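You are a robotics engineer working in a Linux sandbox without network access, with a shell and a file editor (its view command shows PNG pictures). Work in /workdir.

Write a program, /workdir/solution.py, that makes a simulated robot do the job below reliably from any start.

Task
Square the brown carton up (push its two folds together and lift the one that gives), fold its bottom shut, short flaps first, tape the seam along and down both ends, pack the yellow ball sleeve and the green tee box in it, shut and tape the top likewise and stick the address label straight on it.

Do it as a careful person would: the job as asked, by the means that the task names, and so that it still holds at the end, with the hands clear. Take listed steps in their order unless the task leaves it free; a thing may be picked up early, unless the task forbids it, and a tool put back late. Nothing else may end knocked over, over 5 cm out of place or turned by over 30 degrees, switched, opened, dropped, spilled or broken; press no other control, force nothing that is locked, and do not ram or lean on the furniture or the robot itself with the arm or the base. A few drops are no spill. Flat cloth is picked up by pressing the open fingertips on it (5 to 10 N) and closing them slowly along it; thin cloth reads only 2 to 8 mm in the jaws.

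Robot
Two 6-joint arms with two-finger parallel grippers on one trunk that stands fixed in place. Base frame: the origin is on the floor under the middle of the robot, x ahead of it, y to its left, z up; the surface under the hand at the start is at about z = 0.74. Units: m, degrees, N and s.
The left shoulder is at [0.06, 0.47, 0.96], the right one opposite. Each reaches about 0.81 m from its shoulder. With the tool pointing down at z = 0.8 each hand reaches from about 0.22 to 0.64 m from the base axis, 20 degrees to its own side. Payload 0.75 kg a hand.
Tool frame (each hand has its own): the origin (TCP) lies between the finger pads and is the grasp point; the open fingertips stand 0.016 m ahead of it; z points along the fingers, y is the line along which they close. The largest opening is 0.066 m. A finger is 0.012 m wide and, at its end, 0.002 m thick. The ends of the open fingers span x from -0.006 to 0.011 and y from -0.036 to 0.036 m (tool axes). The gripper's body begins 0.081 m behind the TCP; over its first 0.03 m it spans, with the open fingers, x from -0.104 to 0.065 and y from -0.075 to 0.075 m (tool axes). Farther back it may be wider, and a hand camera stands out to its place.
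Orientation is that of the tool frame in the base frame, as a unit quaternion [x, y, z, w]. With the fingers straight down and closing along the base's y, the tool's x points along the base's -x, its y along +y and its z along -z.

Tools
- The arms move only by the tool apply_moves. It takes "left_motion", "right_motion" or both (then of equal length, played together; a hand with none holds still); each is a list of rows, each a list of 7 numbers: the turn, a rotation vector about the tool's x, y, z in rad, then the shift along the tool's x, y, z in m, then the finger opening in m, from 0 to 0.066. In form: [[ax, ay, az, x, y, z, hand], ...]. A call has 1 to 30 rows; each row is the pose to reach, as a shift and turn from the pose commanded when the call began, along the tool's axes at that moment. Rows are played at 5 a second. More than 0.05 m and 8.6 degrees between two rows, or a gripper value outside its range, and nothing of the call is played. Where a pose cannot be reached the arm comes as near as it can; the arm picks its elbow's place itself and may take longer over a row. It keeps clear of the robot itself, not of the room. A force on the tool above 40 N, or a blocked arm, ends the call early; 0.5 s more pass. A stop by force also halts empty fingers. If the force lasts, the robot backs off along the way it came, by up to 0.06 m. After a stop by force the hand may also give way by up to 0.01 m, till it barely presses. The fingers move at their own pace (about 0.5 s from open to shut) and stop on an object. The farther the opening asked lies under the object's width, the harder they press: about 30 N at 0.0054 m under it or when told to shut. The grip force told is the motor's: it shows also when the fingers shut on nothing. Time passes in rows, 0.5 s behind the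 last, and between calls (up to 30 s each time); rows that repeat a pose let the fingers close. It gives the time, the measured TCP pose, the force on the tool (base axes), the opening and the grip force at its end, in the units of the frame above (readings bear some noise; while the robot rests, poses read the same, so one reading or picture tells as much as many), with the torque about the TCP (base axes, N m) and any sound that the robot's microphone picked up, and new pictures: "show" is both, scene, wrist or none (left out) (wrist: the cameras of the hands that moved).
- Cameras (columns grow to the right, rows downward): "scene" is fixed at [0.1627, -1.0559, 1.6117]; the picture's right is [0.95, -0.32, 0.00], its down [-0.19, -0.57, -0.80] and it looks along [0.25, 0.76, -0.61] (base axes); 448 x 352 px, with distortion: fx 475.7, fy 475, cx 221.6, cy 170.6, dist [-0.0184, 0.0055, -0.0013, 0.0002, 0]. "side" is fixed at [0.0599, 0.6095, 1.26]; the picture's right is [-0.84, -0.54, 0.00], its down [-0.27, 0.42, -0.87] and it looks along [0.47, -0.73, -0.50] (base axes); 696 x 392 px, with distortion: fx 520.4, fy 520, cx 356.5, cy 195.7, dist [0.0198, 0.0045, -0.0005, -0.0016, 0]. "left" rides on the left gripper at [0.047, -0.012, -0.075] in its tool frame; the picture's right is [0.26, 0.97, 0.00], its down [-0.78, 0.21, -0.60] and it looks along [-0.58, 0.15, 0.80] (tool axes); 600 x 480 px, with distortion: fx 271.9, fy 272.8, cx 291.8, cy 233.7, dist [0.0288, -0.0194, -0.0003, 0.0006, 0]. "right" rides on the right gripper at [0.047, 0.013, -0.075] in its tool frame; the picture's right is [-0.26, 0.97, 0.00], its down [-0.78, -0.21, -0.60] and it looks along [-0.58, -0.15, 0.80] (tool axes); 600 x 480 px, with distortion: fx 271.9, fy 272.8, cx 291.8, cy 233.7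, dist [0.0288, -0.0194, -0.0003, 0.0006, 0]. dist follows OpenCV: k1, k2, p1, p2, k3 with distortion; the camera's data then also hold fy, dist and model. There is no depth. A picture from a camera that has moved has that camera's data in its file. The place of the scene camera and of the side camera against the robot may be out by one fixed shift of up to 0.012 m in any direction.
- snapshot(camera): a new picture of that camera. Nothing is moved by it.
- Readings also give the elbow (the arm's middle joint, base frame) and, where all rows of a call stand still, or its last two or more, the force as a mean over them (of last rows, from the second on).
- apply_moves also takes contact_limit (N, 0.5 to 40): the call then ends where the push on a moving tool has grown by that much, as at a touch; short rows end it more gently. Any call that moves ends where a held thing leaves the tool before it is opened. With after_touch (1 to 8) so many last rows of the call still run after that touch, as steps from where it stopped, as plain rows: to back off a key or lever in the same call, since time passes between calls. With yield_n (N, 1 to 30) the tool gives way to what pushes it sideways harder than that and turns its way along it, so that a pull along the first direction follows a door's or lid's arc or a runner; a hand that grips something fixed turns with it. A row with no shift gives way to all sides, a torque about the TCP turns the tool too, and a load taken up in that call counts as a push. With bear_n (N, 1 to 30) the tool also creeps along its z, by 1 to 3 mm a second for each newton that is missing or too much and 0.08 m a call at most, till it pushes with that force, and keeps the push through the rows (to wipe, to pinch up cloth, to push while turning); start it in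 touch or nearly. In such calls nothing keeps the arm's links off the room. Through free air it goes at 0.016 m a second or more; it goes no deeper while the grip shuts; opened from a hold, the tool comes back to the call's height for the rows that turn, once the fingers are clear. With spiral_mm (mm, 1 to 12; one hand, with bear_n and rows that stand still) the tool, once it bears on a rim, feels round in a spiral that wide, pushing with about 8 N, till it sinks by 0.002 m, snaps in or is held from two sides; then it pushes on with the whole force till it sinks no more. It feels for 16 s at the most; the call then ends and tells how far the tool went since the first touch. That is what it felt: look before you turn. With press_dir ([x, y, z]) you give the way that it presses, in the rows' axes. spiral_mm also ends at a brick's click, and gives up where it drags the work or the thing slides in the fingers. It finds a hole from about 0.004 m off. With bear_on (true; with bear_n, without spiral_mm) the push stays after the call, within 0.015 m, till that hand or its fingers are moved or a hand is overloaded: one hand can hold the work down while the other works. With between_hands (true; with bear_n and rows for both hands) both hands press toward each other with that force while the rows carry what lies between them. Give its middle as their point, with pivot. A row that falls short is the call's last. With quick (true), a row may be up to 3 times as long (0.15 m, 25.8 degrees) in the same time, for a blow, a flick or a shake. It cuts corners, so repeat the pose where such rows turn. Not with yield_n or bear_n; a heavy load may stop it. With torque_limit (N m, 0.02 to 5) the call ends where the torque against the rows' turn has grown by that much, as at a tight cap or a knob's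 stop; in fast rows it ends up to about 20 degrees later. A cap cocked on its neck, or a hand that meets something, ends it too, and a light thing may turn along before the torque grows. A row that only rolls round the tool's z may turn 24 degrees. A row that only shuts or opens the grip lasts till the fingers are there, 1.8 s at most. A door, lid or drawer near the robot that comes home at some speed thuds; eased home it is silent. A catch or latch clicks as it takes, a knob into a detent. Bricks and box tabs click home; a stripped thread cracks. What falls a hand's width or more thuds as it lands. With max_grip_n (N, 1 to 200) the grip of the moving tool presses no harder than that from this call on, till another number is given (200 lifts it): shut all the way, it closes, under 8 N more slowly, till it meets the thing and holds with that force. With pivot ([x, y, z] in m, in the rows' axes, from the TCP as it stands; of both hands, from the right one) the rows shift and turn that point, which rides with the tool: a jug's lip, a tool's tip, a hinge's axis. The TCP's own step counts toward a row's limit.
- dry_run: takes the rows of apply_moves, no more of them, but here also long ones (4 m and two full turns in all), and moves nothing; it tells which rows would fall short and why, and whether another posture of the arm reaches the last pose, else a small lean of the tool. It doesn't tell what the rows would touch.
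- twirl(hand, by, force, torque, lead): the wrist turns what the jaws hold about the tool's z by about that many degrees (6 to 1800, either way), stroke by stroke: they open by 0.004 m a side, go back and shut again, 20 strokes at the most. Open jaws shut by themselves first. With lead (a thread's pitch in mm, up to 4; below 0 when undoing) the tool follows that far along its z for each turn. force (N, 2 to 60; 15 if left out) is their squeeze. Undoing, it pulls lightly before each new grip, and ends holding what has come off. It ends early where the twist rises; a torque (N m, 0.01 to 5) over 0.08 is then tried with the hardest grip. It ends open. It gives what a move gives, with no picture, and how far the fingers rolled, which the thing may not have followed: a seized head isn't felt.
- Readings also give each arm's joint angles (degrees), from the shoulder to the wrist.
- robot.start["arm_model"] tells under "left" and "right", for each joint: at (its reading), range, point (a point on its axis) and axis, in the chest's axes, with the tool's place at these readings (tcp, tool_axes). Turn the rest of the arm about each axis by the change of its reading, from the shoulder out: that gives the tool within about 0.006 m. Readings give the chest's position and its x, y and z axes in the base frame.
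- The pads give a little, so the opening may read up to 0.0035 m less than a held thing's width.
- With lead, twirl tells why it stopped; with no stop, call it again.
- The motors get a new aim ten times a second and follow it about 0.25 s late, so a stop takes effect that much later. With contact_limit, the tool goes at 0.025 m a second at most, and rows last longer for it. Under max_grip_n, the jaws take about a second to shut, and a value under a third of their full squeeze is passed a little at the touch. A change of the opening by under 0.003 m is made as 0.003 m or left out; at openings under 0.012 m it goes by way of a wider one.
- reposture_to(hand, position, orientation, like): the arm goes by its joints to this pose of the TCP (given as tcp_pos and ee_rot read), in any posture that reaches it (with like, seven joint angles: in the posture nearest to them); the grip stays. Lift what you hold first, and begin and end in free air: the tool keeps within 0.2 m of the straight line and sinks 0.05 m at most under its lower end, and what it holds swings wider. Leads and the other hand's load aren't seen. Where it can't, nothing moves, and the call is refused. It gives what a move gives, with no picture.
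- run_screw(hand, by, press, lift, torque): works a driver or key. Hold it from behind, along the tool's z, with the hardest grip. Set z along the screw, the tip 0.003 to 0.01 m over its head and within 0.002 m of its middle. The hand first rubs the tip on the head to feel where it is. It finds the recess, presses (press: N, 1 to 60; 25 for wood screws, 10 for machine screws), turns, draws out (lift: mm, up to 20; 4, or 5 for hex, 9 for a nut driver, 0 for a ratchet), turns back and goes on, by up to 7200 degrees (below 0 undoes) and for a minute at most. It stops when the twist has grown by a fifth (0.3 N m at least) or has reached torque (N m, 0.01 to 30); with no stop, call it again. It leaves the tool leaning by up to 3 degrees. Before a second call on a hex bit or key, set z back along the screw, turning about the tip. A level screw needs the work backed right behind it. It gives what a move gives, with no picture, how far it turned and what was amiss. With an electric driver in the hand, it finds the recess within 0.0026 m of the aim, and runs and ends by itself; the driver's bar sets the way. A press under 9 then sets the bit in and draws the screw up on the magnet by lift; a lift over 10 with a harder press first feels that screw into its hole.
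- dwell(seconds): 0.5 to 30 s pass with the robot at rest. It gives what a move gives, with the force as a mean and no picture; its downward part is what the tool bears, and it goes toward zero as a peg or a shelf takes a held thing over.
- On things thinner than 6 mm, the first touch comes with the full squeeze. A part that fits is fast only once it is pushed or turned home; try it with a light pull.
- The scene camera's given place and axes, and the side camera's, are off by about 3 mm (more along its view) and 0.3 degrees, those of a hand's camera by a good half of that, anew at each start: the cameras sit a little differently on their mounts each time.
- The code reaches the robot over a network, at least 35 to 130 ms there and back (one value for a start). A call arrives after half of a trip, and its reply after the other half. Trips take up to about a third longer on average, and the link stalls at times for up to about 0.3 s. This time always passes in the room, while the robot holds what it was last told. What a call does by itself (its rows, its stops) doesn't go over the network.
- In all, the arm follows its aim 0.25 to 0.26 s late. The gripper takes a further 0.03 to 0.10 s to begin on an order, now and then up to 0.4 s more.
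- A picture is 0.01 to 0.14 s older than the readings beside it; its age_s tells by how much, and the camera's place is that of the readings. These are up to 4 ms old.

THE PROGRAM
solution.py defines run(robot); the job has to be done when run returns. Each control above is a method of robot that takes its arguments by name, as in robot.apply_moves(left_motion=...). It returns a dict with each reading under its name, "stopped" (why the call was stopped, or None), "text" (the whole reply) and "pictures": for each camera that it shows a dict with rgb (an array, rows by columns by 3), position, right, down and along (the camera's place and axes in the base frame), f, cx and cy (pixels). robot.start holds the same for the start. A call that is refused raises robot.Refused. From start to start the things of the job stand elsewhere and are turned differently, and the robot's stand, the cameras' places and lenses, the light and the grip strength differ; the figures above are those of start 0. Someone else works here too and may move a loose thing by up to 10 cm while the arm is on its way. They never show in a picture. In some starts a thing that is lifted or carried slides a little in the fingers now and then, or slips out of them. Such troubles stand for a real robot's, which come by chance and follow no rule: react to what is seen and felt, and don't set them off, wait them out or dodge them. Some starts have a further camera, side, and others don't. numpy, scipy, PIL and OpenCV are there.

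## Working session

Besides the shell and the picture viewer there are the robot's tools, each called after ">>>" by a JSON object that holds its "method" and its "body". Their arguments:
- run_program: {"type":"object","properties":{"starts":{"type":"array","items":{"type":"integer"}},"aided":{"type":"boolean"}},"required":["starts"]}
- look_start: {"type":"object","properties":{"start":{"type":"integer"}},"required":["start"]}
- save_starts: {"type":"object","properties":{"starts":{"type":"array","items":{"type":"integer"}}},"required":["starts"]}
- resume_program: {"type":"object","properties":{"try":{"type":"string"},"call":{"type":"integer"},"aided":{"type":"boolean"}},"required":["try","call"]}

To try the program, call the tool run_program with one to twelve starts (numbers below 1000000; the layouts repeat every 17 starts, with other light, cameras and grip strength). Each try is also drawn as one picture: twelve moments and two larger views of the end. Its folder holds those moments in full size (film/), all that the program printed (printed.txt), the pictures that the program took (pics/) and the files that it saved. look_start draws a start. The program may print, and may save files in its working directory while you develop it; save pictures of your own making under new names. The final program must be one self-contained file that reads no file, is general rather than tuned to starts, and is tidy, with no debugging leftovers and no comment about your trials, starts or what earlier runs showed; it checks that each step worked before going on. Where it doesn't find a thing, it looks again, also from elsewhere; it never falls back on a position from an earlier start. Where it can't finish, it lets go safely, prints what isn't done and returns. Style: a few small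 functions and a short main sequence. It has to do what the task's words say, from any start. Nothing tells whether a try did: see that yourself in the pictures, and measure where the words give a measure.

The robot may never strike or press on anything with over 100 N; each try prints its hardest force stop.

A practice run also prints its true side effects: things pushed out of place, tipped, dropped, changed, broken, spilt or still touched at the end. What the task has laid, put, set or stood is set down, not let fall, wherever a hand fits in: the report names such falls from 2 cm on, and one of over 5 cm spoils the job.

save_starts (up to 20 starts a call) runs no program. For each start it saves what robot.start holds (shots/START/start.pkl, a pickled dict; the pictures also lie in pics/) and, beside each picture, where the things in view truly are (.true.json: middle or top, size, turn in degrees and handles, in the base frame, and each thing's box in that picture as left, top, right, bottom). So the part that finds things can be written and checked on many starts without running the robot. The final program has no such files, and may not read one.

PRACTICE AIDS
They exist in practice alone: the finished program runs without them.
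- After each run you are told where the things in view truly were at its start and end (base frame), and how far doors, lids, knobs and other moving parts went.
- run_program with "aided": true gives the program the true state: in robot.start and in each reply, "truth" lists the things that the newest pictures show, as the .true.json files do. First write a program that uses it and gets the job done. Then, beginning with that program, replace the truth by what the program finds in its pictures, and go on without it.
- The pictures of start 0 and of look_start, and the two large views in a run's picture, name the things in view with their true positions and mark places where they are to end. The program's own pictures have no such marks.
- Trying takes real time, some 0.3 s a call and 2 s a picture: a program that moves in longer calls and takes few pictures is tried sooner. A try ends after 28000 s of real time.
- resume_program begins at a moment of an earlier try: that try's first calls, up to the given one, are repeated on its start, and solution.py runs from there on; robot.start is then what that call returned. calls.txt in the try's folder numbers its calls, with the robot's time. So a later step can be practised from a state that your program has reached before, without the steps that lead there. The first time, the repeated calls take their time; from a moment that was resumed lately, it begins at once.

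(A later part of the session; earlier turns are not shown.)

>>> {"method": "run_program", "body": {"starts": [121,122,123,124,125,126,127,128,133,134,135,136], "aided": true}}

```text
start 121: the program ran to its end; ended at 1483 s after 1147 calls; force stops 0; side effects: none; picture: runs/134_start121/film.png
truly, at the start (base frame, m): brown carton middle [0.462, -0.1, 0.742], turned -105.0 degrees; yellow ball sleeve middle [0.345, 0.113, 0.763], turned 105.0 degrees; brown carton inside top [0.419, -0.088, 0.818], turned -105.0 degrees; green tee box middle [0.463, 0.095, 0.755], turned 88.0 degrees; address label middle [0.522, 0.264, 0.815], turned -89.0 degrees; brown carton back bottom flap middle [0.337, -0.221, 0.751], turned to 0.0 degrees (shut 90.0, open 0.0); brown carton front bottom flap middle [0.376, -0.077, 0.742], turned to 0.0 degrees (shut 90.0, open 0.0); brown carton left bottom flap middle [0.388, -0.049, 0.748], turned to 0.0 degrees (shut 90.0, open 0.0); brown carton right bottom flap middle [0.333, -0.251, 0.744], turned to -0.0 degrees (shut 90.0, open 0.0); brown carton back wall middle [0.423, -0.245, 0.751], turned to 178.0 degrees (shut 90.0, open 0.0); brown carton left wall middle [0.47, -0.071, 0.748], turned to 2.0 degrees (shut 90.0, open 0.0); brown carton back top flap middle [0.508, -0.268, 0.751], turned to 0.0 degrees (shut 90.0, open 0.0); brown carton left top flap middle [0.552, -0.093, 0.748], turned to 0.0 degrees (shut 90.0, open 0.0); brown carton front top flap middle [0.548, -0.124, 0.742], turned to 0.0 degrees (shut 90.0, open 0.0); label feeder middle [0.558, 0.264, 0.777], turned -89.0 degrees
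truly, at the end (base frame, m): brown carton middle [0.49, -0.054, 0.792], turned -89.0 degrees; address label middle [0.375, -0.056, 0.845], turned -177.0 degrees; brown carton right top flap middle [0.415, -0.124, 0.839], turned to 90.0 degrees (shut 90.0, open 0.0); brown carton left top flap middle [0.412, 0.013, 0.836], turned to 95.0 degrees (shut 90.0, open 0.0); brown carton back top flap middle [0.375, -0.056, 0.843], turned to 90.3 degrees (shut 90.0, open 0.0); brown carton right wall middle [0.416, -0.162, 0.792], turned to 90.1 degrees (shut 90.0, open 0.0); brown carton left wall middle [0.411, 0.051, 0.792], turned to 90.1 degrees (shut 90.0, open 0.0); brown carton front top flap middle [0.452, -0.055, 0.843], turned to 90.3 degrees (shut 90.0, open 0.0); brown carton back wall middle [0.336, -0.057, 0.792], turned to 89.9 degrees (shut 90.0, open 0.0); brown carton back bottom flap middle [0.375, -0.056, 0.742], turned to 90.0 degrees (shut 90.0, open 0.0); label feeder middle [0.558, 0.264, 0.777], turned -89.0 degrees; red tape gun middle [0.487, -0.525, 0.769], turned 6.0 degrees
truly, parts that move: brown carton back bottom flap turns from 90 (shut) to 0 (open) degrees: 0 at the start, -2.6 to 90.3 on the way, 90 at the end; brown carton front bottom flap turns from 90 (shut) to 0 (open) degrees: 0 at the start, -0.5 to 90.3 on the way, 90 at the end; brown carton left bottom flap turns from 90 (shut) to 0 (open) degrees: 0 at the start, -4.7 to 104.7 on the way, 89.7 at the end; brown carton right bottom flap turns from 90 (shut) to 0 (open) degrees: -0 at the start, -0 to 172 on the way, 89.7 at the end; brown carton back wall turns from 90 (shut) to 0 (open) degrees: 178 at the start, 46 to 178 on the way, 89.9 at the end; brown carton left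 wall turns from 90 (shut) to 0 (open) degrees: 2 at the start, 2 to 134 on the way, 90.1 at the end; brown carton back top flap turns from 90 (shut) to 0 (open) degrees: 0 at the start, -1.2 to 90.3 on the way, 90.3 at the end; brown carton left top flap turns from 90 (shut) to 0 (open) degrees: 0 at the start, 0 to 172 on the way, 95 at the end

start 122: the program ran to its end; ended at 1611 s after 1192 calls; force stops 0; side effects: none; picture: runs/134_start122/film.png
truly, at the start (base frame, m): brown carton middle [0.513, -0.203, 0.742], turned -71.0 degrees; yellow ball sleeve middle [0.392, 0.049, 0.763], turned 103.0 degrees; brown carton inside top [0.471, -0.217, 0.818], turned -71.0 degrees; green tee box middle [0.508, 0.063, 0.755], turned 39.0 degrees; address label middle [0.613, 0.077, 0.815], turned -98.0 degrees; brown carton left bottom flap middle [0.423, -0.202, 0.748], turned to 0.0 degrees (shut 90.0, open 0.0); brown carton front bottom flap middle [0.429, -0.232, 0.742], turned to 0.0 degrees (shut 90.0, open 0.0); brown carton back bottom flap middle [0.478, -0.373, 0.751], turned to 0.0 degrees (shut 90.0, open 0.0); brown carton left wall middle [0.503, -0.174, 0.748], turned to 2.0 degrees (shut 90.0, open 0.0); brown carton back wall middle [0.562, -0.344, 0.751], turned to 178.0 degrees (shut 90.0, open 0.0); label feeder middle [0.648, 0.072, 0.777], turned -98.0 degrees; brown carton left top flap middle [0.583, -0.146, 0.748], turned to 0.0 degrees (shut 90.0, open 0.0); brown carton front top flap middle [0.597, -0.173, 0.742], turned to 0.0 degrees (shut 90.0, open 0.0); brown carton back top flap middle [0.646, -0.315, 0.751], turned to 0.0 degrees (shut 90.0, open 0.0)
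truly, at the end (base frame, m): brown carton middle [0.487, -0.037, 0.794], turned -90.0 degrees; address label middle [0.372, -0.038, 0.845], turned -179.0 degrees; brown carton right top flap middle [0.409, -0.106, 0.84], turned to 90.0 degrees (shut 90.0, open 0.0); brown carton left top flap middle [0.41, 0.032, 0.837], turned to 94.0 degrees (shut 90.0, open 0.0); brown carton back top flap middle [0.371, -0.037, 0.843], turned to 90.3 degrees (shut 90.0, open 0.0); brown carton right wall middle [0.41, -0.144, 0.793], turned to 89.8 degrees (shut 90.0, open 0.0); brown carton left wall middle [0.411, 0.07, 0.793], turned to 89.8 degrees (shut 90.0, open 0.0); brown carton front top flap middle [0.448, -0.037, 0.844], turned to 90.2 degrees (shut 90.0, open 0.0); brown carton back wall middle [0.333, -0.037, 0.792], turned to 90.2 degrees (shut 90.0, open 0.0); label feeder middle [0.648, 0.072, 0.777], turned -98.0 degrees
truly, parts that move: brown carton left bottom flap turns from 90 (shut) to 0 (open) degrees: 0 at the start, -2.1 to 101.7 on the way, 89.6 at the end; brown carton front bottom flap turns from 90 (shut) to 0 (open) degrees: 0 at the start, -0.4 to 90.3 on the way, 89 at the end; brown carton back bottom flap turns from 90 (shut) to 0 (open) degrees: 0 at the start, -2.8 to 90.3 on the way, 89.3 at the end; brown carton left wall turns from 90 (shut) to 0 (open) degrees: 2 at the start, 2 to 134.1 on the way, 89.8 at the end; brown carton back wall turns from 90 (shut) to 0 (open) degrees: 178 at the start, 45.9 to 178 on the way, 90.2 at the end; brown carton left top flap turns from 90 (shut) to 0 (open) degrees: 0 at the start, 0 to 172 on the way, 94 at the end; brown carton front top flap turns from 90 (shut) to 0 (open) degrees: 0 at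 the start, -4.9 to 90.3 on the way, 90.2 at the end; brown carton back top flap turns from 90 (shut) to 0 (open) degrees: 0 at the start, -1.7 to 90.3 on the way, 90.3 at the end

start 123: the program ran to its end; ended at 1536 s after 1190 calls; force stops 0; side effects: none; picture: runs/134_start123/film.png
truly, at the start (base frame, m): brown carton middle [0.461, -0.156, 0.742], turned -123.0 degrees; yellow ball sleeve middle [0.33, 0.104, 0.763], turned 106.0 degrees; brown carton inside top [0.424, -0.131, 0.818], turned -123.0 degrees; green tee box middle [0.466, 0.112, 0.755], turned 16.0 degrees; address label middle [0.589, 0.095, 0.815], turned -63.0 degrees; brown carton back bottom flap middle [0.305, -0.233, 0.751], turned to 0.0 degrees (shut 90.0, open 0.0); brown carton back wall middle [0.379, -0.281, 0.751], turned to 178.0 degrees (shut 90.0, open 0.0); brown carton right bottom flap middle [0.291, -0.26, 0.744], turned to -0.0 degrees (shut 90.0, open 0.0); brown carton left bottom flap middle [0.406, -0.084, 0.748], turned to 0.0 degrees (shut 90.0, open 0.0); brown carton right wall middle [0.362, -0.307, 0.744], turned to 2.0 degrees (shut 90.0, open 0.0); brown carton front bottom flap middle [0.386, -0.107, 0.742], turned to 0.0 degrees (shut 90.0, open 0.0); brown carton back top flap middle [0.453, -0.33, 0.751], turned to 0.0 degrees (shut 90.0, open 0.0); brown carton left wall middle [0.477, -0.131, 0.748], turned to 2.0 degrees (shut 90.0, open 0.0); brown carton right top flap middle [0.434, -0.353, 0.744], turned to -0.0 degrees (shut 90.0, open 0.0); brown carton front top flap middle [0.535, -0.204, 0.742], turned to 0.0 degrees (shut 90.0, open 0.0); brown carton left top flap middle [0.548, -0.177, 0.748], turned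 to 0.0 degrees (shut 90.0, open 0.0)
truly, at the end (base frame, m): brown carton middle [0.484, -0.04, 0.792], turned -89.0 degrees; address label middle [0.368, -0.043, 0.845], turned -175.0 degrees; brown carton right top flap middle [0.409, -0.11, 0.839], turned to 90.0 degrees (shut 90.0, open 0.0); brown carton left top flap middle [0.406, 0.027, 0.837], turned to 93.1 degrees (shut 90.0, open 0.0); brown carton back top flap middle [0.369, -0.042, 0.843], turned to 90.3 degrees (shut 90.0, open 0.0); brown carton right wall middle [0.409, -0.148, 0.792], turned to 90.1 degrees (shut 90.0, open 0.0); brown carton left wall middle [0.405, 0.065, 0.792], turned to 90.1 degrees (shut 90.0, open 0.0); brown carton front top flap middle [0.446, -0.041, 0.843], turned to 90.2 degrees (shut 90.0, open 0.0); brown carton back wall middle [0.331, -0.043, 0.792], turned to 89.9 degrees (shut 90.0, open 0.0); brown carton back bottom flap middle [0.369, -0.042, 0.742], turned to 90.0 degrees (shut 90.0, open 0.0); label feeder middle [0.621, 0.111, 0.777], turned -63.0 degrees
truly, parts that move: brown carton back bottom flap turns from 90 (shut) to 0 (open) degrees: 0 at the start, -3.3 to 90.3 on the way, 90 at the end; brown carton back wall turns from 90 (shut) to 0 (open) degrees: 178 at the start, 45.5 to 178 on the way, 89.9 at the end; brown carton right bottom flap turns from 90 (shut) to 0 (open) degrees: -0 at the start, -0 to 172 on the way, 89.7 at the end; brown carton left bottom flap turns from 90 (shut) to 0 (open) degrees: 0 at the start, -7.5 to 97.5 on the way, 89.7 at the end; brown carton right wall turns from 90 (shut) to 0 (open) degrees: 2 at the start, 2 to 134.5 on the way, 90.1 at the end; brown carton front bottom flap turns from 90 (shut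) to 0 (open) degrees: 0 at the start, -0.7 to 90.3 on the way, 90 at the end; brown carton back top flap turns from 90 (shut) to 0 (open) degrees: 0 at the start, -2.3 to 90.3 on the way, 90.3 at the end; brown carton left wall turns from 90 (shut) to 0 (open) degrees: 2 at the start, 2 to 134.5 on the way, 90.1 at the end

start 124: the program ran to its end; ended at 1741 s after 1308 calls; force stops 0; side effects: none; picture: runs/134_start124/film.png
truly, at the start (base frame, m): brown carton middle [0.482, -0.173, 0.742], turned -90.0 degrees; yellow ball sleeve middle [0.285, 0.143, 0.763], turned -111.0 degrees; brown carton inside top [0.437, -0.173, 0.818], turned -90.0 degrees; green tee box middle [0.378, 0.068, 0.755], turned 93.0 degrees; address label middle [0.489, 0.018, 0.815], turned -87.0 degrees; brown carton back wall middle [0.483, -0.323, 0.751], turned to 178.0 degrees (shut 90.0, open 0.0); brown carton back bottom flap middle [0.394, -0.324, 0.751], turned to 0.0 degrees (shut 90.0, open 0.0); brown carton right wall middle [0.483, -0.353, 0.744], turned to 2.0 degrees (shut 90.0, open 0.0); brown carton right bottom flap middle [0.398, -0.354, 0.744], turned to -0.0 degrees (shut 90.0, open 0.0); brown carton back top flap middle [0.572, -0.322, 0.751], turned to 0.0 degrees (shut 90.0, open 0.0); brown carton front bottom flap middle [0.393, -0.174, 0.742], turned to 0.0 degrees (shut 90.0, open 0.0); brown carton left wall middle [0.482, -0.143, 0.748], turned to 2.0 degrees (shut 90.0, open 0.0); brown carton left bottom flap middle [0.397, -0.143, 0.748], turned to 0.0 degrees (shut 90.0, open 0.0); brown carton front top flap middle [0.571, -0.172, 0.742], turned to 0.0 degrees (shut 90.0, open 0.0); brown carton left top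 flap middle [0.567, -0.142, 0.748], turned to 0.0 degrees (shut 90.0, open 0.0); leaflet middle [0.736, -0.201, 0.873], turned -79.0 degrees
truly, at the end (base frame, m): brown carton middle [0.448, -0.14, 0.792], turned -90.0 degrees; address label middle [0.331, -0.144, 0.845], turned -179.0 degrees; brown carton left top flap middle [0.37, -0.072, 0.838], turned to 91.2 degrees (shut 90.0, open 0.0); brown carton right top flap middle [0.372, -0.209, 0.839], turned to 90.0 degrees (shut 90.0, open 0.0); brown carton back top flap middle [0.332, -0.141, 0.843], turned to 90.3 degrees (shut 90.0, open 0.0); brown carton right wall middle [0.372, -0.247, 0.792], turned to 90.0 degrees (shut 90.0, open 0.0); brown carton left wall middle [0.37, -0.034, 0.792], turned to 90.0 degrees (shut 90.0, open 0.0); brown carton front top flap middle [0.41, -0.14, 0.843], turned to 90.3 degrees (shut 90.0, open 0.0); brown carton back wall middle [0.294, -0.141, 0.792], turned to 90.0 degrees (shut 90.0, open 0.0); label feeder middle [0.524, 0.02, 0.777], turned -88.0 degrees
truly, parts that move: brown carton back wall turns from 90 (shut) to 0 (open) degrees: 178 at the start, 45 to 178 on the way, 90 at the end; brown carton back bottom flap turns from 90 (shut) to 0 (open) degrees: 0 at the start, -1.8 to 90.3 on the way, 90 at the end; brown carton right wall turns from 90 (shut) to 0 (open) degrees: 2 at the start, 2 to 135 on the way, 90 at the end; brown carton right bottom flap turns from 90 (shut) to 0 (open) degrees: -0 at the start, -0.2 to 172 on the way, 89.7 at the end; brown carton back top flap turns from 90 (shut) to 0 (open) degrees: 0 at the start, -6.8 to 90.3 on the way, 90.3 at the end; brown carton front bottom flap turns from 90 (shut) to 0 (open) degrees: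 0 at the start, -0.1 to 90.3 on the way, 90 at the end; brown carton left wall turns from 90 (shut) to 0 (open) degrees: 2 at the start, 2 to 135 on the way, 90 at the end; brown carton left bottom flap turns from 90 (shut) to 0 (open) degrees: 0 at the start, -1.4 to 97.2 on the way, 89.7 at the end

start 125: the program ran to its end; ended at 1642 s after 1281 calls; force stops 0; side effects: none; picture: runs/134_start125/film.png
truly, at the start (base frame, m): yellow ball sleeve middle [0.314, 0.039, 0.763], turned -45.0 degrees; brown carton inside top [0.437, -0.196, 0.818], turned -112.0 degrees; green tee box middle [0.459, 0.028, 0.755], turned 68.0 degrees; address label middle [0.562, -0.001, 0.815], turned -99.0 degrees; brown carton back wall middle [0.422, -0.352, 0.751], turned to 178.0 degrees (shut 90.0, open 0.0); brown carton back bottom flap middle [0.339, -0.318, 0.751], turned to 0.0 degrees (shut 90.0, open 0.0); brown carton right wall middle [0.41, -0.38, 0.744], turned to 2.0 degrees (shut 90.0, open 0.0); brown carton back top flap middle [0.504, -0.385, 0.751], turned to 0.0 degrees (shut 90.0, open 0.0); brown carton left wall middle [0.489, -0.185, 0.748], turned to 2.0 degrees (shut 90.0, open 0.0); brown carton right bottom flap middle [0.332, -0.348, 0.744], turned to -0.0 degrees (shut 90.0, open 0.0); brown carton front bottom flap middle [0.395, -0.179, 0.742], turned to 0.0 degrees (shut 90.0, open 0.0); brown carton right top flap middle [0.489, -0.411, 0.744], turned to -0.0 degrees (shut 90.0, open 0.0); brown carton left bottom flap middle [0.41, -0.153, 0.748], turned to 0.0 degrees (shut 90.0, open 0.0); brown carton front top flap middle [0.56, -0.246, 0.742], turned to 0.0 degrees (shut 90.0, open 0.0); brown carton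 left top flap middle [0.568, -0.217, 0.748], turned to 0.0 degrees (shut 90.0, open 0.0); label feeder middle [0.597, -0.007, 0.777], turned -99.0 degrees
truly, at the end (base frame, m): brown carton middle [0.467, -0.096, 0.792], turned -90.0 degrees; address label middle [0.351, -0.097, 0.845], turned -179.0 degrees; brown carton right top flap middle [0.39, -0.165, 0.839], turned to 90.0 degrees (shut 90.0, open 0.0); brown carton left top flap middle [0.389, -0.027, 0.837], turned to 92.8 degrees (shut 90.0, open 0.0); brown carton back top flap middle [0.351, -0.096, 0.843], turned to 90.3 degrees (shut 90.0, open 0.0); brown carton right wall middle [0.39, -0.203, 0.792], turned to 90.1 degrees (shut 90.0, open 0.0); brown carton left wall middle [0.389, 0.011, 0.792], turned to 90.1 degrees (shut 90.0, open 0.0); brown carton front top flap middle [0.428, -0.096, 0.843], turned to 90.2 degrees (shut 90.0, open 0.0); brown carton back wall middle [0.313, -0.097, 0.792], turned to 89.9 degrees (shut 90.0, open 0.0); label feeder middle [0.597, -0.006, 0.777], turned -100.0 degrees
truly, parts that move: brown carton back wall turns from 90 (shut) to 0 (open) degrees: 178 at the start, 45.9 to 178 on the way, 89.9 at the end; brown carton back bottom flap turns from 90 (shut) to 0 (open) degrees: 0 at the start, -2.6 to 90.3 on the way, 90.2 at the end; brown carton right wall turns from 90 (shut) to 0 (open) degrees: 2 at the start, 2 to 134.1 on the way, 90.1 at the end; brown carton back top flap turns from 90 (shut) to 0 (open) degrees: 0 at the start, -1.7 to 90.3 on the way, 90.3 at the end; brown carton left wall turns from 90 (shut) to 0 (open) degrees: 2 at the start, 2 to 134.1 on the way, 90.1 at the end; brown carton right bottom flap turns from 90 (shut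) to 0 (open) degrees: -0 at the start, -0 to 172 on the way, 89.7 at the end; brown carton front bottom flap turns from 90 (shut) to 0 (open) degrees: 0 at the start, -1.4 to 90.3 on the way, 89.9 at the end; brown carton right top flap turns from 90 (shut) to 0 (open) degrees: -0 at the start, -0.6 to 98.3 on the way, 90 at the end

start 126: the program ran to its end; ended at 1561 s after 1174 calls; force stops 0; side effects: none; picture: runs/134_start126/film.png
truly, at the start (base frame, m): yellow ball sleeve middle [0.322, 0.142, 0.763], turned 96.0 degrees; brown carton inside top [0.415, -0.087, 0.818], turned -114.0 degrees; green tee box middle [0.432, 0.183, 0.755], turned 52.0 degrees; address label middle [0.567, 0.15, 0.815], turned -108.0 degrees; brown carton front bottom flap middle [0.375, -0.069, 0.742], turned to 0.0 degrees (shut 90.0, open 0.0); brown carton left bottom flap middle [0.39, -0.043, 0.748], turned to 0.0 degrees (shut 90.0, open 0.0); brown carton back bottom flap middle [0.314, -0.207, 0.751], turned to 0.0 degrees (shut 90.0, open 0.0); brown carton left wall middle [0.468, -0.078, 0.748], turned to 2.0 degrees (shut 90.0, open 0.0); brown carton right bottom flap middle [0.306, -0.236, 0.744], turned to -0.0 degrees (shut 90.0, open 0.0); brown carton back wall middle [0.396, -0.242, 0.751], turned to 178.0 degrees (shut 90.0, open 0.0); brown carton right wall middle [0.383, -0.27, 0.744], turned to 2.0 degrees (shut 90.0, open 0.0); brown carton left top flap middle [0.546, -0.112, 0.748], turned to 0.0 degrees (shut 90.0, open 0.0); brown carton front top flap middle [0.537, -0.141, 0.742], turned to 0.0 degrees (shut 90.0, open 0.0); brown carton back top flap middle [0.477, -0.278, 0.751], turned to 0.0 degrees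 (shut 90.0, open 0.0); brown carton right top flap middle [0.461, -0.304, 0.744], turned to -0.0 degrees (shut 90.0, open 0.0); label feeder middle [0.6, 0.138, 0.777], turned -108.0 degrees
truly, at the end (base frame, m): brown carton middle [0.488, -0.033, 0.792], turned -89.0 degrees; address label middle [0.373, -0.036, 0.845], turned -178.0 degrees; brown carton right top flap middle [0.413, -0.103, 0.839], turned to 90.0 degrees (shut 90.0, open 0.0); brown carton left top flap middle [0.41, 0.034, 0.838], turned to 92.2 degrees (shut 90.0, open 0.0); brown carton back top flap middle [0.373, -0.035, 0.843], turned to 90.3 degrees (shut 90.0, open 0.0); brown carton right wall middle [0.413, -0.142, 0.792], turned to 90.0 degrees (shut 90.0, open 0.0); brown carton left wall middle [0.41, 0.072, 0.792], turned to 90.0 degrees (shut 90.0, open 0.0); brown carton front top flap middle [0.45, -0.034, 0.843], turned to 90.3 degrees (shut 90.0, open 0.0); brown carton back wall middle [0.335, -0.036, 0.792], turned to 90.0 degrees (shut 90.0, open 0.0); label feeder middle [0.6, 0.138, 0.777], turned -108.0 degrees; red tape gun middle [0.487, -0.467, 0.769], turned 25.0 degrees
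truly, parts that move: brown carton front bottom flap turns from 90 (shut) to 0 (open) degrees: 0 at the start, -0.2 to 90.3 on the way, 90 at the end; brown carton left bottom flap turns from 90 (shut) to 0 (open) degrees: 0 at the start, -4.1 to 102.9 on the way, 89.7 at the end; brown carton back bottom flap turns from 90 (shut) to 0 (open) degrees: 0 at the start, -2.2 to 90.3 on the way, 90 at the end; brown carton left wall turns from 90 (shut) to 0 (open) degrees: 2 at the start, 2 to 133.9 on the way, 90 at the end; brown carton right bottom flap turns from 90 (shut) to 0 (open) degrees: -0 at the start, -0 to 172 on the way, 89.7 at the end; brown carton back wall turns from 90 (shut) to 0 (open) degrees: 178 at the start, 46.1 to 178 on the way, 90 at the end; brown carton right wall turns from 90 (shut) to 0 (open) degrees: 2 at the start, 2 to 133.9 on the way, 90 at the end; brown carton left top flap turns from 90 (shut) to 0 (open) degrees: 0 at the start, 0 to 172 on the way, 92.2 at the end

start 127: the program ran to its end; ended at 1747 s after 1436 calls; force stops 0; side effects: none; picture: runs/134_start127/film.png
truly, at the start (base frame, m): brown carton middle [0.4, -0.173, 0.742], turned -71.0 degrees; yellow ball sleeve middle [0.339, 0.072, 0.763], turned 125.0 degrees; brown carton inside top [0.358, -0.188, 0.818], turned -71.0 degrees; green tee box middle [0.491, 0.137, 0.755], turned -112.0 degrees; address label middle [0.624, 0.046, 0.815], turned -103.0 degrees; brown carton back wall middle [0.449, -0.315, 0.751], turned to 178.0 degrees (shut 90.0, open 0.0); brown carton back bottom flap middle [0.365, -0.344, 0.751], turned to 0.0 degrees (shut 90.0, open 0.0); brown carton right wall middle [0.459, -0.344, 0.744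], turned to 2.0 degrees (shut 90.0, open 0.0); brown carton right bottom flap middle [0.379, -0.371, 0.744], turned to -0.0 degrees (shut 90.0, open 0.0); brown carton back top flap middle [0.533, -0.286, 0.751], turned to 0.0 degrees (shut 90.0, open 0.0); brown carton right top flap middle [0.539, -0.316, 0.744], turned to -0.0 degrees (shut 90.0, open 0.0); brown carton front bottom flap middle [0.316, -0.203, 0.742], turned to 0.0 degrees (shut 90.0, open 0.0); brown carton left wall middle [0.39, -0.145, 0.748], turned to 2.0 degrees (shut 90.0, open 0.0); brown carton left bottom flap middle [0.31, -0.173, 0.748], turned to 0.0 degrees (shut 90.0, open 0.0); brown carton front top flap middle [0.484, -0.144, 0.742], turned to 0.0 degrees (shut 90.0, open 0.0); brown carton left top flap middle [0.47, -0.117, 0.748], turned to 0.0 degrees (shut 90.0, open 0.0)
truly, at the end (base frame, m): brown carton middle [0.487, -0.034, 0.792], turned -88.0 degrees; address label middle [0.372, -0.041, 0.845], turned -177.0 degrees; brown carton right top flap middle [0.412, -0.105, 0.839], turned to 90.0 degrees (shut 90.0, open 0.0); brown carton left top flap middle [0.407, 0.032, 0.838], turned to 91.0 degrees (shut 90.0, open 0.0); brown carton back top flap middle [0.371, -0.038, 0.843], turned to 90.3 degrees (shut 90.0, open 0.0); brown carton right wall middle [0.414, -0.144, 0.792], turned to 89.9 degrees (shut 90.0, open 0.0); brown carton left wall middle [0.406, 0.07, 0.792], turned to 89.9 degrees (shut 90.0, open 0.0); brown carton front top flap middle [0.449, -0.035, 0.843], turned to 90.2 degrees (shut 90.0, open 0.0); brown carton back wall middle [0.333, -0.04, 0.792], turned to 90.1 degrees (shut 90.0, open 0.0); brown carton back bottom flap middle [0.371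, -0.038, 0.742], turned to 90.0 degrees (shut 90.0, open 0.0); brown carton front bottom flap middle [0.449, -0.035, 0.742], turned to 90.0 degrees (shut 90.0, open 0.0); label feeder middle [0.659, 0.038, 0.777], turned -103.0 degrees
truly, parts that move: brown carton back wall turns from 90 (shut) to 0 (open) degrees: 178 at the start, 45.9 to 178 on the way, 90.1 at the end; brown carton back bottom flap turns from 90 (shut) to 0 (open) degrees: 0 at the start, -3.2 to 90.3 on the way, 90 at the end; brown carton right wall turns from 90 (shut) to 0 (open) degrees: 2 at the start, 2 to 134.1 on the way, 89.9 at the end; brown carton right bottom flap turns from 90 (shut) to 0 (open) degrees: -0 at the start, -0 to 172 on the way, 89.7 at the end; brown carton back top flap turns from 90 (shut) to 0 (open) degrees: 0 at the start, -2 to 90.3 on the way, 90.3 at the end; brown carton right top flap turns from 90 (shut) to 0 (open) degrees: -0 at the start, -0.3 to 96 on the way, 90 at the end; brown carton front bottom flap turns from 90 (shut) to 0 (open) degrees: 0 at the start, -0.4 to 90.3 on the way, 90 at the end; brown carton left wall turns from 90 (shut) to 0 (open) degrees: 2 at the start, 2 to 134.1 on the way, 89.9 at the end

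start 128: the program ran to its end; ended at 1798 s after 1374 calls; force stops 0; side effects: none; picture: runs/134_start128/film.png
truly, at the start (base frame, m): brown carton middle [0.431, -0.163, 0.742], turned -44.0 degrees; yellow ball sleeve middle [0.385, 0.072, 0.763], turned 43.0 degrees; brown carton inside top [0.4, -0.196, 0.818], turned -44.0 degrees; green tee box middle [0.45, 0.198, 0.755], turned -152.0 degrees; address label middle [0.536, 0.065, 0.815], turned -113.0 degrees; brown carton left bottom flap middle [0.35, -0.204, 0.748], turned to 0.0 degrees (shut 90.0, open 0.0); brown carton front bottom flap middle [0.369, -0.228, 0.742], turned to 0.0 degrees (shut 90.0, open 0.0); brown carton left wall middle [0.409, -0.143, 0.748], turned to 2.0 degrees (shut 90.0, open 0.0); brown carton back bottom flap middle [0.478, -0.331, 0.751], turned to 0.0 degrees (shut 90.0, open 0.0); label feeder middle [0.568, 0.051, 0.777], turned -113.0 degrees; brown carton left top flap middle [0.467, -0.081, 0.748], turned to 0.0 degrees (shut 90.0, open 0.0); brown carton back wall middle [0.539, -0.267, 0.751], turned to 178.0 degrees (shut 90.0, open 0.0); brown carton front top flap middle [0.492, -0.099, 0.742], turned to 0.0 degrees (shut 90.0, open 0.0); brown carton right bottom flap middle [0.503, -0.349, 0.744], turned to -0.0 degrees (shut 90.0, open 0.0); brown carton right wall middle [0.561, -0.288, 0.744], turned to 2.0 degrees (shut 90.0, open 0.0); brown carton back top flap middle [0.6, -0.202, 0.751], turned to 0.0 degrees (shut 90.0, open 0.0)
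truly, at the end (base frame, m): brown carton middle [0.442, -0.042, 0.793], turned -91.0 degrees; address label middle [0.326, -0.04, 0.845], turned 179.0 degrees; brown carton right top flap middle [0.363, -0.109, 0.839], turned to 90.0 degrees (shut 90.0, open 0.0); brown carton left top flap middle [0.367, 0.029, 0.837], turned to 93.7 degrees (shut 90.0, open 0.0); brown carton back top flap middle [0.326, -0.039, 0.843], turned to 90.3 degrees (shut 90.0, open 0.0); brown carton right wall middle [0.363, -0.147, 0.793], turned to 89.8 degrees (shut 90.0, open 0.0); brown carton left wall middle [0.368, 0.067, 0.793], turned to 89.8 degrees (shut 90.0, open 0.0); brown carton front top flap middle [0.404, -0.041, 0.843], turned to 90.2 degrees (shut 90.0, open 0.0); brown carton back wall middle [0.288, -0.039, 0.792], turned to 90.2 degrees (shut 90.0, open 0.0); label feeder middle [0.568, 0.051, 0.777], turned -113.0 degrees; red tape gun middle [0.469, -0.502, 0.769], turned 18.0 degrees
truly, parts that move: brown carton left bottom flap turns from 90 (shut) to 0 (open) degrees: 0 at the start, -5 to 100.4 on the way, 89.7 at the end; brown carton front bottom flap turns from 90 (shut) to 0 (open) degrees: 0 at the start, 0 to 90.3 on the way, 89.5 at the end; brown carton left wall turns from 90 (shut) to 0 (open) degrees: 2 at the start, 2 to 135 on the way, 89.8 at the end; brown carton back bottom flap turns from 90 (shut) to 0 (open) degrees: 0 at the start, -2.9 to 90.3 on the way, 89.5 at the end; brown carton left top flap turns from 90 (shut) to 0 (open) degrees: 0 at the start, 0 to 172 on the way, 93.7 at the end; brown carton back wall turns from 90 (shut) to 0 (open) degrees: 178 at the start, 45 to 178 on the way, 90.2 at the end; brown carton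 front top flap turns from 90 (shut) to 0 (open) degrees: 0 at the start, -5.2 to 90.3 on the way, 90.2 at the end; brown carton right bottom flap turns from 90 (shut) to 0 (open) degrees: -0 at the start, -0 to 172 on the way, 89.7 at the end

start 133: the program ran to its end; ended at 1502 s after 1149 calls; force stops 0; side effects: none; picture: runs/134_start133/film.png
truly, at the start (base frame, m): brown carton middle [0.502, -0.132, 0.742], turned -110.0 degrees; yellow ball sleeve middle [0.363, 0.241, 0.763], turned 85.0 degrees; brown carton inside top [0.46, -0.117, 0.818], turned -110.0 degrees; green tee box middle [0.47, 0.051, 0.755], turned -20.0 degrees; address label middle [0.628, 0.082, 0.815], turned -66.0 degrees; brown carton back bottom flap middle [0.368, -0.244, 0.751], turned to 0.0 degrees (shut 90.0, open 0.0); brown carton front bottom flap middle [0.419, -0.102, 0.742], turned to 0.0 degrees (shut 90.0, open 0.0); brown carton left bottom flap middle [0.432, -0.075, 0.748], turned to 0.0 degrees (shut 90.0, open 0.0); brown carton right bottom flap middle [0.362, -0.273, 0.744], turned to -0.0 degrees (shut 90.0, open 0.0); brown carton back wall middle [0.452, -0.274, 0.751], turned to 178.0 degrees (shut 90.0, open 0.0); brown carton left wall middle [0.512, -0.104, 0.748], turned to 2.0 degrees (shut 90.0, open 0.0); brown carton right wall middle [0.441, -0.302, 0.744], turned to 2.0 degrees (shut 90.0, open 0.0); brown carton back top flap middle [0.535, -0.303, 0.751], turned to 0.0 degrees (shut 90.0, open 0.0); brown carton left top flap middle [0.592, -0.133, 0.748], turned to 0.0 degrees (shut 90.0, open 0.0); brown carton front top flap middle [0.586, -0.162, 0.742], turned to 0.0 degrees (shut 90.0, open 0.0);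 label feeder middle [0.66, 0.096, 0.777], turned -66.0 degrees
truly, at the end (base frame, m): brown carton middle [0.485, -0.03, 0.792], turned -86.0 degrees; address label middle [0.368, -0.04, 0.845], turned -176.0 degrees; brown carton right top flap middle [0.413, -0.103, 0.839], turned to 90.0 degrees (shut 90.0, open 0.0); brown carton left top flap middle [0.404, 0.034, 0.836], turned to 94.1 degrees (shut 90.0, open 0.0); brown carton back top flap middle [0.37, -0.037, 0.843], turned to 90.3 degrees (shut 90.0, open 0.0); brown carton right wall middle [0.415, -0.142, 0.792], turned to 90.0 degrees (shut 90.0, open 0.0); brown carton left wall middle [0.401, 0.072, 0.792], turned to 90.0 degrees (shut 90.0, open 0.0); brown carton front top flap middle [0.447, -0.032, 0.843], turned to 90.3 degrees (shut 90.0, open 0.0); brown carton back wall middle [0.331, -0.04, 0.792], turned to 90.0 degrees (shut 90.0, open 0.0); label feeder middle [0.66, 0.096, 0.777], turned -66.0 degrees
truly, parts that move: brown carton back bottom flap turns from 90 (shut) to 0 (open) degrees: 0 at the start, -2.9 to 90.3 on the way, 90 at the end; brown carton front bottom flap turns from 90 (shut) to 0 (open) degrees: 0 at the start, -0.9 to 90.3 on the way, 90 at the end; brown carton left bottom flap turns from 90 (shut) to 0 (open) degrees: 0 at the start, -4.1 to 97.9 on the way, 89.7 at the end; brown carton right bottom flap turns from 90 (shut) to 0 (open) degrees: -0 at the start, -0.4 to 172 on the way, 89.7 at the end; brown carton back wall turns from 90 (shut) to 0 (open) degrees: 178 at the start, 45.6 to 178 on the way, 90 at the end; brown carton left wall turns from 90 (shut) to 0 (open) degrees: 2 at the start, 2 to 134.4 on the way, 90 at the end; brown carton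 right wall turns from 90 (shut) to 0 (open) degrees: 2 at the start, 2 to 134.4 on the way, 90 at the end; brown carton back top flap turns from 90 (shut) to 0 (open) degrees: 0 at the start, -2.5 to 90.3 on the way, 90.3 at the end

start 134: the program ran to its end; ended at 1640 s after 1217 calls; force stops 0; side effects: none; picture: runs/134_start134/film.png
truly, at the start (base frame, m): brown carton middle [0.524, -0.236, 0.742], turned -68.0 degrees; yellow ball sleeve middle [0.484, 0.138, 0.763], turned -47.0 degrees; brown carton inside top [0.483, -0.253, 0.818], turned -68.0 degrees; green tee box middle [0.446, -0.011, 0.755], turned 65.0 degrees; address label middle [0.628, 0.06, 0.815], turned -93.0 degrees; brown carton left bottom flap middle [0.434, -0.24, 0.748], turned to 0.0 degrees (shut 90.0, open 0.0); brown carton front bottom flap middle [0.442, -0.27, 0.742], turned to 0.0 degrees (shut 90.0, open 0.0); brown carton left wall middle [0.512, -0.208, 0.748], turned to 2.0 degrees (shut 90.0, open 0.0); brown carton back bottom flap middle [0.499, -0.408, 0.751], turned to 0.0 degrees (shut 90.0, open 0.0); brown carton left top flap middle [0.591, -0.176, 0.748], turned to 0.0 degrees (shut 90.0, open 0.0); brown carton right bottom flap middle [0.514, -0.435, 0.744], turned to -0.0 degrees (shut 90.0, open 0.0); brown carton front top flap middle [0.606, -0.202, 0.742], turned to 0.0 degrees (shut 90.0, open 0.0); brown carton back wall middle [0.581, -0.375, 0.751], turned to 178.0 degrees (shut 90.0, open 0.0); brown carton right wall middle [0.592, -0.403, 0.744], turned to 2.0 degrees (shut 90.0, open 0.0); brown carton back top flap middle [0.663, -0.341, 0.751], turned to 0.0 degrees (shut 90.0, open 0.0)
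truly, at the end (base frame, m): brown carton middle [0.527, -0.041, 0.792], turned -91.0 degrees; address label middle [0.412, -0.041, 0.845], turned 179.0 degrees; brown carton right top flap middle [0.449, -0.108, 0.839], turned to 90.0 degrees (shut 90.0, open 0.0); brown carton left top flap middle [0.452, 0.03, 0.837], turned to 93.6 degrees (shut 90.0, open 0.0); brown carton back top flap middle [0.412, -0.038, 0.843], turned to 90.3 degrees (shut 90.0, open 0.0); brown carton right wall middle [0.448, -0.146, 0.792], turned to 90.0 degrees (shut 90.0, open 0.0); brown carton left wall middle [0.453, 0.068, 0.792], turned to 90.0 degrees (shut 90.0, open 0.0); brown carton front top flap middle [0.489, -0.04, 0.843], turned to 90.2 degrees (shut 90.0, open 0.0); brown carton back wall middle [0.374, -0.037, 0.792], turned to 90.0 degrees (shut 90.0, open 0.0); brown carton back bottom flap middle [0.412, -0.038, 0.742], turned to 90.0 degrees (shut 90.0, open 0.0); label feeder middle [0.664, 0.058, 0.777], turned -93.0 degrees
truly, parts that move: brown carton left bottom flap turns from 90 (shut) to 0 (open) degrees: 0 at the start, -4.2 to 98.9 on the way, 89.7 at the end; brown carton front bottom flap turns from 90 (shut) to 0 (open) degrees: 0 at the start, -1.3 to 90.3 on the way, 90 at the end; brown carton left wall turns from 90 (shut) to 0 (open) degrees: 2 at the start, 2 to 133.7 on the way, 90 at the end; brown carton back bottom flap turns from 90 (shut) to 0 (open) degrees: 0 at the start, -2.6 to 90.3 on the way, 90 at the end; brown carton left top flap turns from 90 (shut) to 0 (open) degrees: 0 at the start, 0 to 172 on the way, 93.6 at the end; brown carton right bottom flap turns from 90 (shut) to 0 (open) degrees: -0 at the start, -0 to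 172 on the way, 89.7 at the end; brown carton front top flap turns from 90 (shut) to 0 (open) degrees: 0 at the start, -5.6 to 90.3 on the way, 90.2 at the end; brown carton back wall turns from 90 (shut) to 0 (open) degrees: 178 at the start, 46.3 to 178 on the way, 90 at the end

start 135: the program ran to its end; ended at 1599 s after 1251 calls; force stops 0; side effects: none; picture: runs/134_start135/film.png
truly, at the start (base frame, m): brown carton middle [0.383, -0.335, 0.742], turned -61.0 degrees; yellow ball sleeve middle [0.389, 0.079, 0.763], turned -120.0 degrees; brown carton inside top [0.344, -0.357, 0.818], turned -61.0 degrees; green tee box middle [0.513, -0.139, 0.755], turned 81.0 degrees; address label middle [0.604, -0.099, 0.815], turned -81.0 degrees; brown carton left bottom flap middle [0.294, -0.35, 0.748], turned to 0.0 degrees (shut 90.0, open 0.0); brown carton left wall middle [0.369, -0.309, 0.748], turned to 2.0 degrees (shut 90.0, open 0.0); brown carton front bottom flap middle [0.306, -0.378, 0.742], turned to 0.0 degrees (shut 90.0, open 0.0); brown carton left top flap middle [0.443, -0.268, 0.748], turned to 0.0 degrees (shut 90.0, open 0.0); brown carton front top flap middle [0.461, -0.292, 0.742], turned to 0.0 degrees (shut 90.0, open 0.0); brown carton back bottom flap middle [0.378, -0.509, 0.751], turned to 0.0 degrees (shut 90.0, open 0.0); brown carton back wall middle [0.456, -0.466, 0.751], turned to 178.0 degrees (shut 90.0, open 0.0); label feeder middle [0.639, -0.094, 0.777], turned -81.0 degrees; brown carton right bottom flap middle [0.396, -0.534, 0.744], turned to -0.0 degrees (shut 90.0, open 0.0); brown carton back top flap middle [0.534, -0.423, 0.751], turned to 0.0 degrees (shut 90.0, open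 0.0)
truly, at the end (base frame, m): brown carton middle [0.473, -0.034, 0.792], turned -85.0 degrees; address label middle [0.358, -0.042, 0.845], turned 4.0 degrees; brown carton left top flap middle [0.39, 0.027, 0.839], turned to 90.1 degrees (shut 90.0, open 0.0); brown carton right top flap middle [0.403, -0.109, 0.839], turned to 89.8 degrees (shut 90.0, open 0.0); brown carton left wall middle [0.386, 0.065, 0.792], turned to 89.9 degrees (shut 90.0, open 0.0); brown carton back top flap middle [0.358, -0.045, 0.843], turned to 90.2 degrees (shut 90.0, open 0.0); brown carton right wall middle [0.406, -0.147, 0.792], turned to 89.9 degrees (shut 90.0, open 0.0); brown carton front top flap middle [0.435, -0.037, 0.843], turned to 90.1 degrees (shut 90.0, open 0.0); brown carton back wall middle [0.32, -0.048, 0.792], turned to 90.1 degrees (shut 90.0, open 0.0); label feeder middle [0.639, -0.094, 0.777], turned -81.0 degrees
truly, parts that move: brown carton left bottom flap turns from 90 (shut) to 0 (open) degrees: 0 at the start, -1.4 to 100.4 on the way, 89.7 at the end; brown carton left wall turns from 90 (shut) to 0 (open) degrees: 2 at the start, 2 to 134.1 on the way, 89.9 at the end; brown carton front bottom flap turns from 90 (shut) to 0 (open) degrees: 0 at the start, -1.6 to 90.3 on the way, 90 at the end; brown carton left top flap turns from 90 (shut) to 0 (open) degrees: 0 at the start, 0 to 172 on the way, 90.1 at the end; brown carton front top flap turns from 90 (shut) to 0 (open) degrees: 0 at the start, -5 to 90.3 on the way, 90.1 at the end; brown carton back bottom flap turns from 90 (shut) to 0 (open) degrees: 0 at the start, -3.1 to 90.3 on the way, 90 at the end; brown carton back wall turns from 90 (shut) to 0 (open) degrees: 178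 at the start, 45.9 to 178 on the way, 90.1 at the end; brown carton right bottom flap turns from 90 (shut) to 0 (open) degrees: -0 at the start, -0.7 to 172 on the way, 89.7 at the end

start 136: the program ran to its end; ended at 1766 s after 1366 calls; force stops 0; side effects: none; picture: runs/134_start136/film.png
truly, at the start (base frame, m): brown carton middle [0.458, -0.162, 0.742], turned -77.0 degrees; yellow ball sleeve middle [0.391, 0.181, 0.763], turned 102.0 degrees; brown carton inside top [0.414, -0.171, 0.818], turned -77.0 degrees; green tee box middle [0.393, 0.055, 0.755], turned 9.0 degrees; address label middle [0.525, 0.099, 0.815], turned -116.0 degrees; brown carton left bottom flap middle [0.368, -0.151, 0.748], turned to 0.0 degrees (shut 90.0, open 0.0); brown carton front bottom flap middle [0.371, -0.181, 0.742], turned to 0.0 degrees (shut 90.0, open 0.0); brown carton back bottom flap middle [0.404, -0.327, 0.751], turned to 0.0 degrees (shut 90.0, open 0.0); brown carton left wall middle [0.451, -0.132, 0.748], turned to 2.0 degrees (shut 90.0, open 0.0); brown carton right bottom flap middle [0.415, -0.356, 0.744], turned to -0.0 degrees (shut 90.0, open 0.0); brown carton back wall middle [0.491, -0.308, 0.751], turned to 178.0 degrees (shut 90.0, open 0.0); brown carton right wall middle [0.497, -0.337, 0.744], turned to 2.0 degrees (shut 90.0, open 0.0); brown carton left top flap middle [0.534, -0.113, 0.748], turned to 0.0 degrees (shut 90.0, open 0.0); brown carton front top flap middle [0.544, -0.142, 0.742], turned to 0.0 degrees (shut 90.0, open 0.0); brown carton back top flap middle [0.577, -0.288, 0.751], turned to 0.0 degrees (shut 90.0, open 0.0); brown carton right top flap middle [0.58, -0.318, 0.744],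 turned to -0.0 degrees (shut 90.0, open 0.0)
truly, at the end (base frame, m): brown carton middle [0.471, -0.056, 0.792], turned -91.0 degrees; address label middle [0.356, -0.056, 0.845], turned -180.0 degrees; brown carton right top flap middle [0.393, -0.124, 0.839], turned to 90.0 degrees (shut 90.0, open 0.0); brown carton left top flap middle [0.394, 0.013, 0.837], turned to 93.6 degrees (shut 90.0, open 0.0); brown carton back top flap middle [0.355, -0.055, 0.843], turned to 90.3 degrees (shut 90.0, open 0.0); brown carton right wall middle [0.392, -0.162, 0.792], turned to 89.9 degrees (shut 90.0, open 0.0); brown carton left wall middle [0.395, 0.051, 0.792], turned to 89.9 degrees (shut 90.0, open 0.0); brown carton front top flap middle [0.432, -0.056, 0.843], turned to 90.2 degrees (shut 90.0, open 0.0); brown carton back wall middle [0.317, -0.055, 0.792], turned to 90.1 degrees (shut 90.0, open 0.0); label feeder middle [0.556, 0.084, 0.777], turned -116.0 degrees; brown carton back bottom flap middle [0.355, -0.055, 0.742], turned to 90.0 degrees (shut 90.0, open 0.0)
truly, parts that move: brown carton left bottom flap turns from 90 (shut) to 0 (open) degrees: 0 at the start, -4.8 to 98.4 on the way, 89.7 at the end; brown carton front bottom flap turns from 90 (shut) to 0 (open) degrees: 0 at the start, -1.1 to 90.3 on the way, 90 at the end; brown carton back bottom flap turns from 90 (shut) to 0 (open) degrees: 0 at the start, -1.7 to 90.3 on the way, 90 at the end; brown carton left wall turns from 90 (shut) to 0 (open) degrees: 2 at the start, 2 to 135 on the way, 89.9 at the end; brown carton right bottom flap turns from 90 (shut) to 0 (open) degrees: -0 at the start, -0 to 172 on the way, 89.7 at the end; brown carton back wall turns from 90 (shut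) to 0 (open) degrees: 178 at the start, 45 to 178 on the way, 90.1 at the end; brown carton right wall turns from 90 (shut) to 0 (open) degrees: 2 at the start, 2 to 135 on the way, 89.9 at the end; brown carton left top flap turns from 90 (shut) to 0 (open) degrees: 0 at the start, 0 to 172 on the way, 93.6 at the end
```

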